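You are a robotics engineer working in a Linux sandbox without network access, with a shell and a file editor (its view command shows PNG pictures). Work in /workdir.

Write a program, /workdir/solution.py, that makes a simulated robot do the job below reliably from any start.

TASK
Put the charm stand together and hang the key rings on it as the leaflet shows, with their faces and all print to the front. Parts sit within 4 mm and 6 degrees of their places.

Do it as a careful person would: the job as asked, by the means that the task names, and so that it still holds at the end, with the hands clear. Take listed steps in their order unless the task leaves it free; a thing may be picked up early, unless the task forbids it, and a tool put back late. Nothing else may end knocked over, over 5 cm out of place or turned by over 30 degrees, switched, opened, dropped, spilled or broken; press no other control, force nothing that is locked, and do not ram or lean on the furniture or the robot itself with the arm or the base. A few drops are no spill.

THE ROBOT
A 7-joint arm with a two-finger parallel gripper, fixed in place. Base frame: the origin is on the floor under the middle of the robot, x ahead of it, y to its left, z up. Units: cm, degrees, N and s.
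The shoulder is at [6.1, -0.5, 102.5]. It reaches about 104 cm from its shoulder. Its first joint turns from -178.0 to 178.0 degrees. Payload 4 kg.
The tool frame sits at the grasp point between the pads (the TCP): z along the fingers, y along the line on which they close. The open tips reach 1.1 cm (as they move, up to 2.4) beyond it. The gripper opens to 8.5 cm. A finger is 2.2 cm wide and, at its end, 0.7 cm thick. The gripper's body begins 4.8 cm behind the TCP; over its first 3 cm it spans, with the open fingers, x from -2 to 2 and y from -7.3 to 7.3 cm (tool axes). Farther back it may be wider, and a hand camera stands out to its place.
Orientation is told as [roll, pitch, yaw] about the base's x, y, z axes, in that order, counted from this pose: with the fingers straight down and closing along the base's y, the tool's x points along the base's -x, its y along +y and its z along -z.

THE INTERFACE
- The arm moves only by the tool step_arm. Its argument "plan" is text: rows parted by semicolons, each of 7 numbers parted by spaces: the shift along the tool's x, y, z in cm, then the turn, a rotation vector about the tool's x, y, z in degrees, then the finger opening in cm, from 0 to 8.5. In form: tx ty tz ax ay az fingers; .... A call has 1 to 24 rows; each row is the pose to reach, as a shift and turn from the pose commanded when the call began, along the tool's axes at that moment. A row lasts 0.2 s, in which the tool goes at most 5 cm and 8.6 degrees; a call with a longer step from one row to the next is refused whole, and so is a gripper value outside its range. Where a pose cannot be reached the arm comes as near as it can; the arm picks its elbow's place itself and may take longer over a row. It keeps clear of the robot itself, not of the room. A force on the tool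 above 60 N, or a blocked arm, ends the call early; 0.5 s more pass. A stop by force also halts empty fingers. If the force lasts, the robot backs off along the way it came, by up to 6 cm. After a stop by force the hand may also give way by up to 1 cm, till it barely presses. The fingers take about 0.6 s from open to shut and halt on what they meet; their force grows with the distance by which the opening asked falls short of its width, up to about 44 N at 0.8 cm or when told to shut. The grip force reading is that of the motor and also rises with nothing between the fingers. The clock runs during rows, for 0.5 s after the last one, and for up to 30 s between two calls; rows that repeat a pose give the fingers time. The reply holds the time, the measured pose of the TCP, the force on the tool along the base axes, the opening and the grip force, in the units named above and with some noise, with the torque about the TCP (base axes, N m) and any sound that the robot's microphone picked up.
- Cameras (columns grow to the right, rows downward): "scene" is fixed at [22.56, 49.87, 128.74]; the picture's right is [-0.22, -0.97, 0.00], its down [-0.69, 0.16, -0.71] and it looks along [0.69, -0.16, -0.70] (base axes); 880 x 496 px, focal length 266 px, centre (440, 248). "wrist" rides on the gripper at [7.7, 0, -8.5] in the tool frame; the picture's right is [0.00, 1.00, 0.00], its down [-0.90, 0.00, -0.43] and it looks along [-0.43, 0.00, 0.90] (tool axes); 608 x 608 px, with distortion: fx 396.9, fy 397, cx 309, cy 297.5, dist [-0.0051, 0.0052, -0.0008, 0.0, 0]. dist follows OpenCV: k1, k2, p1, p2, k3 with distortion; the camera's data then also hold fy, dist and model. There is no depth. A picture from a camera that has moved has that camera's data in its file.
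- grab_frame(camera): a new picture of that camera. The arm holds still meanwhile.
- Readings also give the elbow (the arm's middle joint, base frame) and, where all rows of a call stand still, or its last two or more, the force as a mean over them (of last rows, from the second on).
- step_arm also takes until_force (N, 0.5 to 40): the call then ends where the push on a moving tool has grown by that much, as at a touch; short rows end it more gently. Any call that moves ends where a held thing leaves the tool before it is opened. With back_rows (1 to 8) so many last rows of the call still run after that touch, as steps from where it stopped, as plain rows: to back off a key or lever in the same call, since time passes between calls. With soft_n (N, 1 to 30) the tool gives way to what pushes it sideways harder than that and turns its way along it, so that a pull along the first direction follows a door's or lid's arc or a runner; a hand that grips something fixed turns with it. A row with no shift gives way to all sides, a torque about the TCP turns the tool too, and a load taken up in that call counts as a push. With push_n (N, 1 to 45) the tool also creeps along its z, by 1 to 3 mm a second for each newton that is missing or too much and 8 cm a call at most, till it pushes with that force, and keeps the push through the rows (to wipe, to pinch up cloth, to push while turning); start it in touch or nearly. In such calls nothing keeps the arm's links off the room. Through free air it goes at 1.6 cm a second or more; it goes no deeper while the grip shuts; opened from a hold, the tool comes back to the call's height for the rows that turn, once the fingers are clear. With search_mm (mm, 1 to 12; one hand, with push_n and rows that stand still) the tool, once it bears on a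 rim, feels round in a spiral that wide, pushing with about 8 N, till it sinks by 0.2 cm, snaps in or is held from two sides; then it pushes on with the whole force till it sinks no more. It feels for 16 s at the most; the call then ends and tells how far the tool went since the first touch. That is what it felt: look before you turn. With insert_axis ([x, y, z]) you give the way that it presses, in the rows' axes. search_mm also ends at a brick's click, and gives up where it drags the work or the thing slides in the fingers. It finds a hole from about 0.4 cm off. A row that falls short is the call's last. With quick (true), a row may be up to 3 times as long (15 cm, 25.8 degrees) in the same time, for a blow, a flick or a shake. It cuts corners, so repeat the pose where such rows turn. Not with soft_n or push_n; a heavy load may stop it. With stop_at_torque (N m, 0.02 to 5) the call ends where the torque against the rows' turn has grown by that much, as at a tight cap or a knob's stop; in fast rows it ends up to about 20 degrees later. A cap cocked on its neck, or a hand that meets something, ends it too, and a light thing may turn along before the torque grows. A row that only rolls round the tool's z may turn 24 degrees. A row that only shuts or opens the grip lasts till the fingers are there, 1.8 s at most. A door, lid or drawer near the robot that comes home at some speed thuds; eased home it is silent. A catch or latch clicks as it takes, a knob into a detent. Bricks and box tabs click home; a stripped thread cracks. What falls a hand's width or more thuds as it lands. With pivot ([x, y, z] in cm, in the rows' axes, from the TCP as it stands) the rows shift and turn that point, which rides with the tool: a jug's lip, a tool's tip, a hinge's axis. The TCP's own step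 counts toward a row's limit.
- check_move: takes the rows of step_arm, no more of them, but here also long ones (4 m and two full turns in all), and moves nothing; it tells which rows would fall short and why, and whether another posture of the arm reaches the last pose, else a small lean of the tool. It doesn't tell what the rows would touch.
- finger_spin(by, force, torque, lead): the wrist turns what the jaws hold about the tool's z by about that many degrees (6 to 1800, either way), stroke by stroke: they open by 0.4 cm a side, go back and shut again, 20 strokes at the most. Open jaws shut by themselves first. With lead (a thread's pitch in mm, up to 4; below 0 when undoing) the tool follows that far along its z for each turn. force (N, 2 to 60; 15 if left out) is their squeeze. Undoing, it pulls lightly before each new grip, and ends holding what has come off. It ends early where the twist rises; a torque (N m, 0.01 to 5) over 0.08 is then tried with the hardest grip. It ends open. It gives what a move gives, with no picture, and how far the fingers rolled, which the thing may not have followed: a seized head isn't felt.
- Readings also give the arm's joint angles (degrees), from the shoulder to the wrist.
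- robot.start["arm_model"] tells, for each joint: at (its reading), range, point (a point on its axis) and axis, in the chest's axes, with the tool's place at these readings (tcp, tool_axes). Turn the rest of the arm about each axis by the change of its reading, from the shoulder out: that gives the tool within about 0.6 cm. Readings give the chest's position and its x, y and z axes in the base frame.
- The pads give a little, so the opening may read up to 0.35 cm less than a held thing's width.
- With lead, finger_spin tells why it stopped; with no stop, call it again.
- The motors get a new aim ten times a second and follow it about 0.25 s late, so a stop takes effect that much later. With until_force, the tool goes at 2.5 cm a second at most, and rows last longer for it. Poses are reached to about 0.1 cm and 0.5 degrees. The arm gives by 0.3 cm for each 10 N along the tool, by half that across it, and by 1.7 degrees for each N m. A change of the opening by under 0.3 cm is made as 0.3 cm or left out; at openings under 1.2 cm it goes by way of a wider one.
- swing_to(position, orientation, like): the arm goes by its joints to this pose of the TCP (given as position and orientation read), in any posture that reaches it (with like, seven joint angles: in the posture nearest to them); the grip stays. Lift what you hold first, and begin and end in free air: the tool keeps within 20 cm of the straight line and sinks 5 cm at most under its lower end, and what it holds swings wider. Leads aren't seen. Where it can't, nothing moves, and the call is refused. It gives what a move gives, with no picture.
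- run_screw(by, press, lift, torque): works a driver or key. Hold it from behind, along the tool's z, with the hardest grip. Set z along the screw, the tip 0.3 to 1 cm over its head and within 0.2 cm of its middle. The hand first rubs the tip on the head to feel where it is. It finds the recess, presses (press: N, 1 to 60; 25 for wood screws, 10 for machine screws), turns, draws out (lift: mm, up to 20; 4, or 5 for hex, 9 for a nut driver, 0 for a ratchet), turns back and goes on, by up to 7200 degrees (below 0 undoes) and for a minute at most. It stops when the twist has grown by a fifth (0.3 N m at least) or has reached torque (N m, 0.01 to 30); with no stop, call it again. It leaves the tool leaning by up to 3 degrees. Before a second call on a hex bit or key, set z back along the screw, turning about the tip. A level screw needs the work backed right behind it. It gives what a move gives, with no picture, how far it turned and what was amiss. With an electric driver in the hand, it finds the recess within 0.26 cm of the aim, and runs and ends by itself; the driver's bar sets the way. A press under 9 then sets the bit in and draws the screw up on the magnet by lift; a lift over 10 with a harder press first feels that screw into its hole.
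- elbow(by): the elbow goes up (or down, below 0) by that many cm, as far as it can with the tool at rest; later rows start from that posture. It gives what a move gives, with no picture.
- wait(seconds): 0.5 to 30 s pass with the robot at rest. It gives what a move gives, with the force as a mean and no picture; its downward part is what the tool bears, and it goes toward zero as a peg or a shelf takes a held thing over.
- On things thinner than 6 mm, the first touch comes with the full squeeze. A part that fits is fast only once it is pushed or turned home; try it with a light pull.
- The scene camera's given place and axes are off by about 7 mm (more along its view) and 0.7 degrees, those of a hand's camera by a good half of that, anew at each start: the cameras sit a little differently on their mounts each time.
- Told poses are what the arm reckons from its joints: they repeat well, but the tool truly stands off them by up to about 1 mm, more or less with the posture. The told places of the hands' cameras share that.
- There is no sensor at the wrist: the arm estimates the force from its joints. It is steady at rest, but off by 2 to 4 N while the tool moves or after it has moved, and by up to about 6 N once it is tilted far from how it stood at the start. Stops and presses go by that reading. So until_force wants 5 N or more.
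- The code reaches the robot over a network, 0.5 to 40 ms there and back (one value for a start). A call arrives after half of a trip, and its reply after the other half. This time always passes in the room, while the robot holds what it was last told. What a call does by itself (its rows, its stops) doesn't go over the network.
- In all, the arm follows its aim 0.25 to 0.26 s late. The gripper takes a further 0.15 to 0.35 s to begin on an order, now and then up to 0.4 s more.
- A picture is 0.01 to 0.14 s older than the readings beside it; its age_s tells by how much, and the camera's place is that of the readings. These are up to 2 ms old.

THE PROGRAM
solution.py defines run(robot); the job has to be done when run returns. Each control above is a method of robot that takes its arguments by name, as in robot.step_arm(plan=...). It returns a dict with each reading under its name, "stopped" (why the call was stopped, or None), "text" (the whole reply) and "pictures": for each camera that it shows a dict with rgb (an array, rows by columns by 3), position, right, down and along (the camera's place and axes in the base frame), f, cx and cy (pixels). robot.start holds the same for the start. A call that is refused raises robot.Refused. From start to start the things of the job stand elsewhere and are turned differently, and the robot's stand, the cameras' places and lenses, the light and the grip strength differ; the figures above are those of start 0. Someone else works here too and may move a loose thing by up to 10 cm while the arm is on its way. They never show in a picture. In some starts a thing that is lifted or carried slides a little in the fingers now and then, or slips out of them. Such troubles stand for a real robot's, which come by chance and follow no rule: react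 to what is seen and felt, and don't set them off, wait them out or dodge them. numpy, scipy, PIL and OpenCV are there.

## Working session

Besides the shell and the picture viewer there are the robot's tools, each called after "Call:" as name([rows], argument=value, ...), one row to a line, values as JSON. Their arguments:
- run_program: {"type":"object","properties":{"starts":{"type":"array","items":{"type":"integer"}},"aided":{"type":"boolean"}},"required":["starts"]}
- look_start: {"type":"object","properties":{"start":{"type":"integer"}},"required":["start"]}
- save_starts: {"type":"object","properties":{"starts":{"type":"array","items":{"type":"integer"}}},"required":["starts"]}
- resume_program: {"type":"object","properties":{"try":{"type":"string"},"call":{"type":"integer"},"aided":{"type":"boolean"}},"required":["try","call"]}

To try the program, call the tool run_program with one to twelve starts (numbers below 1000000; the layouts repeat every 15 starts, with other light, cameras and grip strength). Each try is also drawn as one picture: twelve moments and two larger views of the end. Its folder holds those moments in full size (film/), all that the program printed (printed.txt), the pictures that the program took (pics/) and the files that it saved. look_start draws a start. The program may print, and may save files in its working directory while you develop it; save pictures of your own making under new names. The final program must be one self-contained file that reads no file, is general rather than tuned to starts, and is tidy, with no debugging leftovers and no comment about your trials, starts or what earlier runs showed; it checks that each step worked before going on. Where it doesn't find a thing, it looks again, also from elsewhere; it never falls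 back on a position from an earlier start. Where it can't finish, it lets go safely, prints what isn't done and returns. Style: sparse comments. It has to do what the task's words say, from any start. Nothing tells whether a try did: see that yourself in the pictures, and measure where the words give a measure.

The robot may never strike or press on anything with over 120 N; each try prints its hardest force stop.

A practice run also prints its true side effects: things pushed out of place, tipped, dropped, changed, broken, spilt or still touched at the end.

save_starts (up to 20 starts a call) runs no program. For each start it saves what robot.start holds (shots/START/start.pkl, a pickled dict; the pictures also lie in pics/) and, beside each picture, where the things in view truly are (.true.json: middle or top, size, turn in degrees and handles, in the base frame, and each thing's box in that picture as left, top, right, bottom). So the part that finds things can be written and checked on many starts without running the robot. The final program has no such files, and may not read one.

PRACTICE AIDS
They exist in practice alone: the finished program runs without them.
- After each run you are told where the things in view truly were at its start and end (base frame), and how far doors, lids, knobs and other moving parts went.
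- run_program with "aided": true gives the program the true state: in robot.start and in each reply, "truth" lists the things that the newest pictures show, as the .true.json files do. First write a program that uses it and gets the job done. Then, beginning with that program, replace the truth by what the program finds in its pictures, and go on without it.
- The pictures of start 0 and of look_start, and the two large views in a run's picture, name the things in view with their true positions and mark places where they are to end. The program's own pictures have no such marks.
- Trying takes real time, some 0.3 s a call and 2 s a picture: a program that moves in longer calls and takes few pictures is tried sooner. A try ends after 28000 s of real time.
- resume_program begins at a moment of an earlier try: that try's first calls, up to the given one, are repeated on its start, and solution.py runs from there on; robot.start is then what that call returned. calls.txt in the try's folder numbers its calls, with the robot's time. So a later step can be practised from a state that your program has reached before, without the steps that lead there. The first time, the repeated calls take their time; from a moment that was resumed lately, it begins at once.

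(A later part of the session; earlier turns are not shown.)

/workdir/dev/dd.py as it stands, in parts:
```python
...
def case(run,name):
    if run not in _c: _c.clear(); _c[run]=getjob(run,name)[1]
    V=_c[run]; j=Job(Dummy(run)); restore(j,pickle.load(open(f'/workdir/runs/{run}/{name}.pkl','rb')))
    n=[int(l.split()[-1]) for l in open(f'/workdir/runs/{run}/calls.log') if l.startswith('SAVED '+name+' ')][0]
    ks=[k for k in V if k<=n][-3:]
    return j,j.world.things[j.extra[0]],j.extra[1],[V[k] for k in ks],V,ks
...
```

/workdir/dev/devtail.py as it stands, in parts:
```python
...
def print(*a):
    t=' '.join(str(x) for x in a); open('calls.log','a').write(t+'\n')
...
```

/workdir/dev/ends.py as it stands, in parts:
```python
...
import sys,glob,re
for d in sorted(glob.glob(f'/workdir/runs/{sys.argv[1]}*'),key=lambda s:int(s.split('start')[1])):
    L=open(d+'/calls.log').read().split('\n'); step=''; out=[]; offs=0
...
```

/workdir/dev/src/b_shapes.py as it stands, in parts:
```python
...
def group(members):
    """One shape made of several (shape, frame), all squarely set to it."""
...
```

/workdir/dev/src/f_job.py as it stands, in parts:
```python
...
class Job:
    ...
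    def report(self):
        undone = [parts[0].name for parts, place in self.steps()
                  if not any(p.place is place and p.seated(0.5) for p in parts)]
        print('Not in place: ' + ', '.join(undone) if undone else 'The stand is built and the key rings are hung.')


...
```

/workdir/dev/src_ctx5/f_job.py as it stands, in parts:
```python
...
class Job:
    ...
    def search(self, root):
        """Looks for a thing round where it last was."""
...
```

Call:
run_program(starts=[143,144,145,146], aided=true)

```text
start 143: the program ran to its end; ended at 449 s after 214 calls; force stops 0; side effects: none; picture: runs/029_start143/film.png
truly, at the start (base frame, cm): slotted stand base middle [65.7, 33.0, 75.2], turned -44.0 degrees; stepped side panel middle [76.6, 17.6, 85.4], turned -39.0 degrees; stepped side panel middle [82.4, 12.8, 85.4], turned -39.0 degrees; peg rail middle [52.6, 49.8, 76.1], turned 47.0 degrees; peg rail middle [48.2, 53.9, 76.1], turned 47.0 degrees; header sign middle [42.8, 58.9, 78.4], turned 47.0 degrees; price tag middle [72.3, 6.3, 76.5], turned -12.0 degrees; pink clay dish middle [67.7, -5.0, 75.1], turned 126.0 degrees; green clay dish middle [101.3, 13.1, 75.1], turned -131.0 degrees; orange cat key ring middle [43.4, 20.7, 77.3], turned -35.0 degrees; green cat key ring middle [58.5, 9.9, 77.3], turned -35.0 degrees; orange cat key ring middle [48.4, 17.1, 77.3], turned -35.0 degrees; green cat key ring middle [53.5, 13.5, 77.3], turned -35.0 degrees; blue bear key ring middle [51.9, 22.0, 77.3], turned -35.0 degrees; yellow bear key ring middle [56.9, 18.4, 77.3], turned -35.0 degrees; blue bear key ring middle [62.0, 14.8, 77.3], turned -35.0 degrees
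truly, at the end (base frame, cm): slotted stand base middle [62.8, 31.8, 75.2], turned -30.0 degrees; stepped side panel middle [74.0, 28.8, 85.4], turned -30.0 degrees; stepped side panel middle [54.6, 40.0, 85.4], turned -30.0 degrees; peg rail middle [66.1, 33.8, 95.5], turned 150.0 degrees; peg rail middle [62.1, 30.7, 86.4], turned -30.0 degrees; header sign middle [42.8, 58.9, 78.4], turned 47.0 degrees; price tag middle [72.3, 6.3, 76.5], turned -12.0 degrees; pink clay dish middle [67.7, -5.0, 75.1], turned 126.0 degrees; green clay dish middle [101.3, 13.1, 75.1], turned -131.0 degrees; orange cat key ring middle [43.4, 20.7, 77.3], turned -35.0 degrees; green cat key ring middle [58.5, 9.9, 77.3], turned -35.0 degrees; orange cat key ring middle [48.4, 17.1, 77.3], turned -35.0 degrees; green cat key ring middle [53.5, 13.5, 77.3], turned -35.0 degrees; blue bear key ring middle [51.9, 22.0, 77.3], turned -35.0 degrees; yellow bear key ring middle [56.9, 18.4, 77.3], turned -35.0 degrees; blue bear key ring middle [62.0, 14.8, 77.3], turned -35.0 degrees

start 144: the program ran to its end; ended at 178 s after 98 calls; force stops 0; side effects: none; picture: runs/029_start144/film.png
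truly, at the start (base frame, cm): slotted stand base middle [56.2, 38.9, 75.2], turned -3.0 degrees; stepped side panel middle [75.0, 25.1, 85.4], turned -48.0 degrees; stepped side panel middle [80.1, 19.4, 85.4], turned -48.0 degrees; peg rail middle [33.8, 46.8, 76.1], turned 44.0 degrees; peg rail middle [29.6, 51.2, 76.1], turned 44.0 degrees; header sign middle [24.6, 56.5, 78.4], turned 44.0 degrees; price tag middle [61.6, 8.7, 76.5], turned -23.0 degrees; pink clay dish middle [70.5, -6.5, 75.1], turned 152.0 degrees; green clay dish middle [82.9, 8.2, 75.1], turned -160.0 degrees; orange cat key ring middle [26.8, 26.3, 77.3], turned -48.0 degrees; green cat key ring middle [39.2, 12.5, 77.3], turned -48.0 degrees; orange cat key ring middle [30.9, 21.7, 77.3], turned -48.0 degrees; green cat key ring middle [35.1, 17.1, 77.3], turned -48.0 degrees; blue bear key ring middle [35.4, 25.7, 77.3], turned -48.0 degrees; yellow bear key ring middle [39.5, 21.1, 77.3], turned -48.0 degrees; blue bear key ring middle [43.7, 16.5, 77.3], turned -48.0 degrees
truly, at the end (base frame, cm): slotted stand base middle [56.2, 39.0, 75.2], turned -3.0 degrees; stepped side panel middle [67.6, 41.4, 85.4], turned -4.0 degrees; stepped side panel middle [45.2, 42.7, 85.4], turned -3.0 degrees; peg rail middle [33.8, 46.8, 76.1], turned 44.0 degrees; peg rail middle [26.2, 54.8, 76.3], turned 44.0 degrees; header sign middle [24.6, 56.5, 78.4], turned 44.0 degrees; price tag middle [61.6, 8.7, 76.5], turned -23.0 degrees; pink clay dish middle [70.5, -6.5, 75.1], turned 152.0 degrees; green clay dish middle [82.9, 8.2, 75.1], turned -160.0 degrees; orange cat key ring middle [26.8, 26.3, 77.3], turned -48.0 degrees; green cat key ring middle [39.2, 12.5, 77.3], turned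 -48.0 degrees; orange cat key ring middle [30.9, 21.7, 77.3], turned -48.0 degrees; green cat key ring middle [35.1, 17.1, 77.3], turned -48.0 degrees; blue bear key ring middle [35.4, 25.7, 77.3], turned -48.0 degrees; yellow bear key ring middle [39.5, 21.1, 77.3], turned -48.0 degrees; blue bear key ring middle [43.7, 16.5, 77.3], turned -48.0 degrees

start 145: the program ran to its end; ended at 264 s after 138 calls; force stops 0; side effects: none; picture: runs/029_start145/film.png
truly, at the start (base frame, cm): slotted stand base middle [66.3, 41.8, 75.2], turned 166.0 degrees; stepped side panel middle [82.4, 21.9, 85.4], turned -77.0 degrees; stepped side panel middle [84.1, 14.5, 85.4], turned -77.0 degrees; peg rail middle [44.4, 49.7, 76.1], turned 43.0 degrees; peg rail middle [40.3, 54.1, 76.1], turned 43.0 degrees; header sign middle [35.3, 59.5, 78.4], turned 43.0 degrees; price tag middle [73.0, 7.7, 76.5], turned -62.0 degrees; pink clay dish middle [67.0, 0.7, 75.1], turned -153.0 degrees; green clay dish middle [76.8, -6.2, 75.1], turned 99.0 degrees; orange cat key ring middle [44.2, 24.4, 77.3], turned -47.0 degrees; green cat key ring middle [56.9, 10.8, 77.3], turned -47.0 degrees; orange cat key ring middle [48.4, 19.8, 77.3], turned -47.0 degrees; green cat key ring middle [52.7, 15.3, 77.3], turned -47.0 degrees; blue bear key ring middle [52.8, 23.9, 77.3], turned -47.0 degrees; yellow bear key ring middle [57.0, 19.4, 77.3], turned -47.0 degrees; blue bear key ring middle [61.3, 14.9, 77.3], turned -47.0 degrees
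truly, at the end (base frame, cm): slotted stand base middle [61.6, 40.1, 75.2], turned -13.0 degrees; stepped side panel middle [73.2, 40.5, 85.4], turned -13.0 degrees; stepped side panel middle [51.4, 45.4, 85.4], turned -13.0 degrees; peg rail middle [44.4, 49.7, 76.1], turned 43.0 degrees; peg rail middle [39.7, 53.0, 75.6], turned 43.0 degrees; header sign middle [35.3, 59.5, 78.4], turned 43.0 degrees; price tag middle [73.0, 7.7, 76.5], turned -62.0 degrees; pink clay dish middle [67.0, 0.7, 75.1], turned -153.0 degrees; green clay dish middle [76.8, -6.2, 75.1], turned 99.0 degrees; green cat key ring middle [56.9, 10.8, 77.3], turned -47.0 degrees; orange cat key ring middle [48.4, 19.8, 77.3], turned -47.0 degrees; green cat key ring middle [52.7, 15.3, 77.3], turned -47.0 degrees; blue bear key ring middle [52.8, 23.9, 77.3], turned -47.0 degrees; yellow bear key ring middle [57.0, 19.4, 77.3], turned -47.0 degrees; blue bear key ring middle [61.3, 14.9, 77.3], turned -47.0 degrees; yellow bear key ring middle [48.5, 28.5, 77.3], turned -47.0 degrees

start 146: the program ran to its end; ended at 324 s after 175 calls; force stops 0; side effects: none; picture: runs/029_start146/film.png
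truly, at the start (base frame, cm): slotted stand base middle [62.3, 33.5, 75.2], turned 133.0 degrees; stepped side panel middle [86.0, 31.2, 85.4], turned -48.0 degrees; stepped side panel middle [91.0, 25.6, 85.4], turned -48.0 degrees; peg rail middle [39.9, 43.2, 76.1], turned 21.0 degrees; peg rail middle [37.7, 48.8, 76.1], turned 21.0 degrees; header sign middle [35.0, 55.7, 78.4], turned 21.0 degrees; price tag middle [78.1, 19.9, 76.5], turned -70.0 degrees; pink clay dish middle [72.9, 8.9, 75.1], turned -91.0 degrees; green clay dish middle [74.6, -7.4, 75.1], turned -120.0 degrees; orange cat key ring middle [45.0, 24.1, 77.3], turned -53.0 degrees; green cat key ring middle [56.2, 9.2, 77.3], turned -53.0 degrees; orange cat key ring middle [48.7, 19.1, 77.3], turned -53.0 degrees; green cat key ring middle [52.5, 14.2, 77.3], turned -53.0 degrees; blue bear key ring middle [53.5, 22.8, 77.3], turned -53.0 degrees; yellow bear key ring middle [57.3, 17.8, 77.3], turned -53.0 degrees; blue bear key ring middle [61.0, 12.9, 77.3], turned -53.0 degrees
truly, at the end (base frame, cm): slotted stand base middle [65.3, 38.2, 75.2], turned -16.0 degrees; stepped side panel middle [76.9, 38.1, 85.4], turned -16.0 degrees; stepped side panel middle [55.3, 44.1, 85.4], turned -16.0 degrees; peg rail middle [39.7, 43.3, 76.1], turned 21.0 degrees; peg rail middle [67.3, 41.8, 98.2], turned 164.0 degrees; header sign middle [35.0, 55.7, 78.4], turned 21.0 degrees; price tag middle [78.1, 19.9, 76.5], turned -70.0 degrees; pink clay dish middle [72.9, 8.9, 75.1], turned -91.0 degrees; green clay dish middle [74.6, -7.4, 75.1], turned -120.0 degrees; orange cat key ring middle [45.0, 24.1, 77.3], turned -53.0 degrees; green cat key ring middle [56.2, 9.2, 77.3], turned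 -53.0 degrees; orange cat key ring middle [48.7, 19.1, 77.3], turned -53.0 degrees; green cat key ring middle [52.5, 14.2, 77.3], turned -53.0 degrees; blue bear key ring middle [53.5, 22.8, 77.3], turned -53.0 degrees; yellow bear key ring middle [57.3, 17.8, 77.3], turned -53.0 degrees; blue bear key ring middle [61.0, 12.9, 77.3], turned -53.0 degrees
```

```bash
cd /workdir; cat > dev/lg.py <<'E'
# condensed log: python3 dev/lg.py 029 [regex of extra lines]
import sys,glob,re
for d in sorted(glob.glob(f'/workdir/runs/{sys.argv[1]}*'),key=lambda s:int(s.split('start')[1])):
    print('==',d.split('/')[-1]); n=0; last=''; on='-a' in sys.argv; offs=0
    for l in open(d+'/calls.log').read().split('\n'):
        l=re.sub(' +',' ',l)
        m=re.match(r' #(\d+)',l)
        if m: n=m.group(1)
        if l.startswith(('!','TROUBLE','SLID')): on=True
        if l.startswith('off'): offs+=1; lo=l; continue
        keep=l.startswith(('STEP','!','TROUBLE','RELAY','located','fallen','Stopped','Not in','The stand','SLID','DONE')) or (len(sys.argv)>2 and sys.argv[2]!='-a' and re.search(sys.argv[2],l)) or (not m and l.startswith((' File','  ','Trace')) or 'Error' in l)
        if l.startswith('! DROP') or l.startswith('TROUBLE the load sl'): keep='DROP' in l and 'INJECT' not in last
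        if keep and on and l!=last:
            if offs>2: print('   ',offs,'offs',lo)
            offs=0; print(' ',n,l[:200]); last=l
E
python3 dev/lg.py 029 '^(rest|ease)'
```

```text
== 029_start143
  91 ! INJECT rail
  101 fallen [0.66 0.66 0.66 0.66 0.66] 0.94
  101 located rail [47.4 53. 76.2] axes up [-0. -0. 1.]
  101 STEP rail 0.3 tilt 10 0.9
  101 ease 0.88 [1. 1.]
  127 STEP rail 1.43 tilt 26 0.9
  138 ! INJECT rail
  148 fallen [0.55 0.55 0.49 0.4 0.4 ] 0.84
  148 located rail [51.3 45. 75.9] axes up [-0.01 0.67 -0.74]
  148 STEP rail -2.29 tilt 50 0.9
  148 rest 84 -9
  148 rest 84 1.5
  148 RELAY rail 0.9 [-0. 0. 1.3] [-0. 0. 1.] [[0.0, 0.0, -1.0], [0.0, 1.0, 0.0]]
  148 ease -8.7 [ 0.23 0.2 0.11 0. -0.04]
  169 SLID
  179 ease -2.31 [1. 1. 1. 1. 1.]
  184 fallen [0.68] 0.91
  184 located rail [65.7 34.4 98.2] axes up [ 0. -1. 0.01]
  184 STEP rail -14.4 tilt 50 0.9
  184 rest 178 -0.7158829258084467
  184 rest 89 1.5
  184 RELAY rail 0.9 [-0. 0. 1.3] [-0. 0. 1.] [[0.0, 0.0, 1.0], [0.0, 1.0, 0.0]]
  184 ease -1.5 [ 1. 1. -1.03 -1.31]
  211 fallen [0.67 0.59 0.58 0.58 0.58] 0.71
  211 located rail [64.1 34.7 81.9] axes up [-0.01 -0.01 1. ]
  211 STEP rail -2.36 tilt 10 0.9
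  211 rest 0 -9
  211 TROUBLE the rail lies where the hand cannot take it
  211 STEP rail -2.36 tilt 10 0.9
  211 rest 0 -9
  211 TROUBLE the rail lies where the hand cannot take it
  211 STEP rail -2.36 tilt 10 0.9
  211 rest 0 -9
  211 TROUBLE the rail lies where the hand cannot take it
  211 STEP rail -2.36 tilt 10 0.9
  211 rest 0 -9
  211 TROUBLE the rail lies where the hand cannot take it
  211 STEP rail -2.36 tilt 10 0.9
  211 rest 0 -9
  211 TROUBLE the rail lies where the hand cannot take it
  211 STEP rail -2.36 tilt 10 0.9
  211 rest 0 -9
  211 TROUBLE the rail lies where the hand cannot take it
  211 Not in place: rail, header, pink dish, green dish, price tag, orange key ring, green key ring, orange key ring, green key ring, blue key ring, yellow key ring, blue key ring, yellow key ring
  211 DONE
== 029_start144
  74 ! INJECT rail
  81 ease -0.3 [1. 1. 1. 1. 1.]
  91 fallen [0.66 0.64 0.63 0.63 0.63] 0.89
  91 located rail [26.1 54.8 76.5] axes up [ 0. -0.14 -0.99]
  91 STEP rail -6.43 tilt 50 0.9
  91 rest 0 -9
  91 TROUBLE the rail lies where the hand cannot take it
  91 STEP rail -6.43 tilt 50 0.9
  91 rest 0 -9
  91 TROUBLE the rail lies where the hand cannot take it
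  91 STEP rail -6.43 tilt 50 0.9
  91 rest 0 -9
  91 TROUBLE the rail lies where the hand cannot take it
  91 STEP rail -6.43 tilt 50 0.9
  91 rest 0 -9
  91 TROUBLE the rail lies where the hand cannot take it
  91 STEP rail -6.43 tilt 50 0.9
  91 rest 0 -9
  91 TROUBLE the rail lies where the hand cannot take it
  91 STEP rail -6.43 tilt 50 0.9
  91 rest 0 -9
  91 TROUBLE the rail lies where the hand cannot take it
  97 Not in place: rail, rail, header, pink dish, green dish, price tag, orange key ring, green key ring, orange key ring, green key ring, blue key ring, yellow key ring, blue key ring, yellow key ring
  97 DONE
== 029_start145
  121 ! INJECT rail
  131 fallen [0.68 0.68 0.68 0.68 0.68] 0.96
  131 located rail [38.4 54.4 77.5] axes up [ 0.01 -0.68 0.73]
  131 STEP rail -2.0 tilt 18 0.9
  131 rest 0 -9
  131 TROUBLE the rail lies where the hand cannot take it
  131 STEP rail -2.0 tilt 18 0.9
  131 rest 0 -9
  131 TROUBLE the rail lies where the hand cannot take it
  131 STEP rail -2.0 tilt 18 0.9
  131 rest 0 -9
  131 TROUBLE the rail lies where the hand cannot take it
  131 STEP rail -2.0 tilt 18 0.9
  131 rest 0 -9
  131 TROUBLE the rail lies where the hand cannot take it
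  131 STEP rail -2.0 tilt 18 0.9
  131 rest 0 -9
  131 TROUBLE the rail lies where the hand cannot take it
  131 STEP rail -2.0 tilt 18 0.9
  131 rest 0 -9
  131 TROUBLE the rail lies where the hand cannot take it
  137 Not in place: rail, rail, header, pink dish, green dish, price tag, orange key ring, green key ring, orange key ring, green key ring, blue key ring, yellow key ring, blue key ring, yellow key ring
  137 DONE
== 029_start146
  107 ! INJECT rail
  117 fallen [0.57 0.57 0.45 0.43 0.43] 0.82
  117 located rail [39.5 37.9 77. ] axes up [ 0.09 -0.99 -0.05]
  117 STEP rail -1.8 tilt 42 0.9
  117 rest 68 0.23480505455178602
  117 RELAY rail 3.2 [-0.2 -0.5 1.6] [-0.57 0.82 0. ] [[0.0, 0.0, -1.0], [0.0, -1.0, 0.0]]
  117 ease -0.3 []
  117 ease -0.3 [0.98 0.79 0.73 0.61 0.6 ]
  133 ease -0.3 [1. 1. 1. 1. 1.]
  155 fallen [0.68] 0.94
  155 located rail [67.4 41.8 98.2] axes up [-0. -1. -0.01]
  155 STEP rail 1.2 tilt 18 0.9
  155 ease -0.0 [1.]
  167 TROUBLE the rail has moved
  167 STEP rail 1.2 tilt 18 0.9
  167 TROUBLE there is no clear way for the arm
  167 STEP rail 1.2 tilt 18 0.9
  167 TROUBLE there is no clear way for the arm
  167 STEP rail 1.2 tilt 18 0.9
  167 TROUBLE there is no clear way for the arm
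  167 STEP rail 1.2 tilt 18 0.9
  167 TROUBLE there is no clear way for the arm
  167 STEP rail 1.2 tilt 18 0.9
  167 TROUBLE there is no clear way for the arm
  174 Not in place: rail, rail, header, pink dish, green dish, price tag, orange key ring, green key ring, orange key ring, green key ring, blue key ring, yellow key ring, blue key ring, yellow key ring
  174 DONE
```

```bash
cd /workdir && wc -l dev/src/* && cat dev/build.py dev/go.sh
```

```text
   179 dev/src/a_geom.py
   197 dev/src/b_shapes.py
   168 dev/src/c2_find.py
   165 dev/src/c3_fallen.py
   183 dev/src/c_view.py
   186 dev/src/d_arm.py
   193 dev/src/e2_ways.py
   104 dev/src/e3_drag.py
   136 dev/src/e_world.py
   625 dev/src/f_job.py
  2136 total
import sys,glob,base64
args=sys.argv[1:]
src=''.join(open(f).read() for f in sorted(glob.glob('/workdir/dev/src/*.py'),key=lambda f:f.split('/')[-1].replace('2_','z').replace('3_','zz')))
if args and args[0]!='final':
    if args[0]!='-': src+='\n'+open(args[0]).read()
    src+='\nSTATE=%r\n'%(base64.b64encode(open(args[1],'rb').read()) if len(args)>1 else None)
    src+=open('/workdir/dev/devtail.py').read()
open('/workdir/solution.py','w').write(src)
compile(src,'s','exec')
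#!/bin/bash
# go.sh 'DROPS expr' LAST 'ROWS'
cd /workdir; (cat dev/x11.py; echo "DROPS=lambda rng: $1"; echo "LAST=${2:-99}"; echo "ROWS=${3:-(5,17)}") > /tmp/x.py; python3 dev/build.py /tmp/x.py
```

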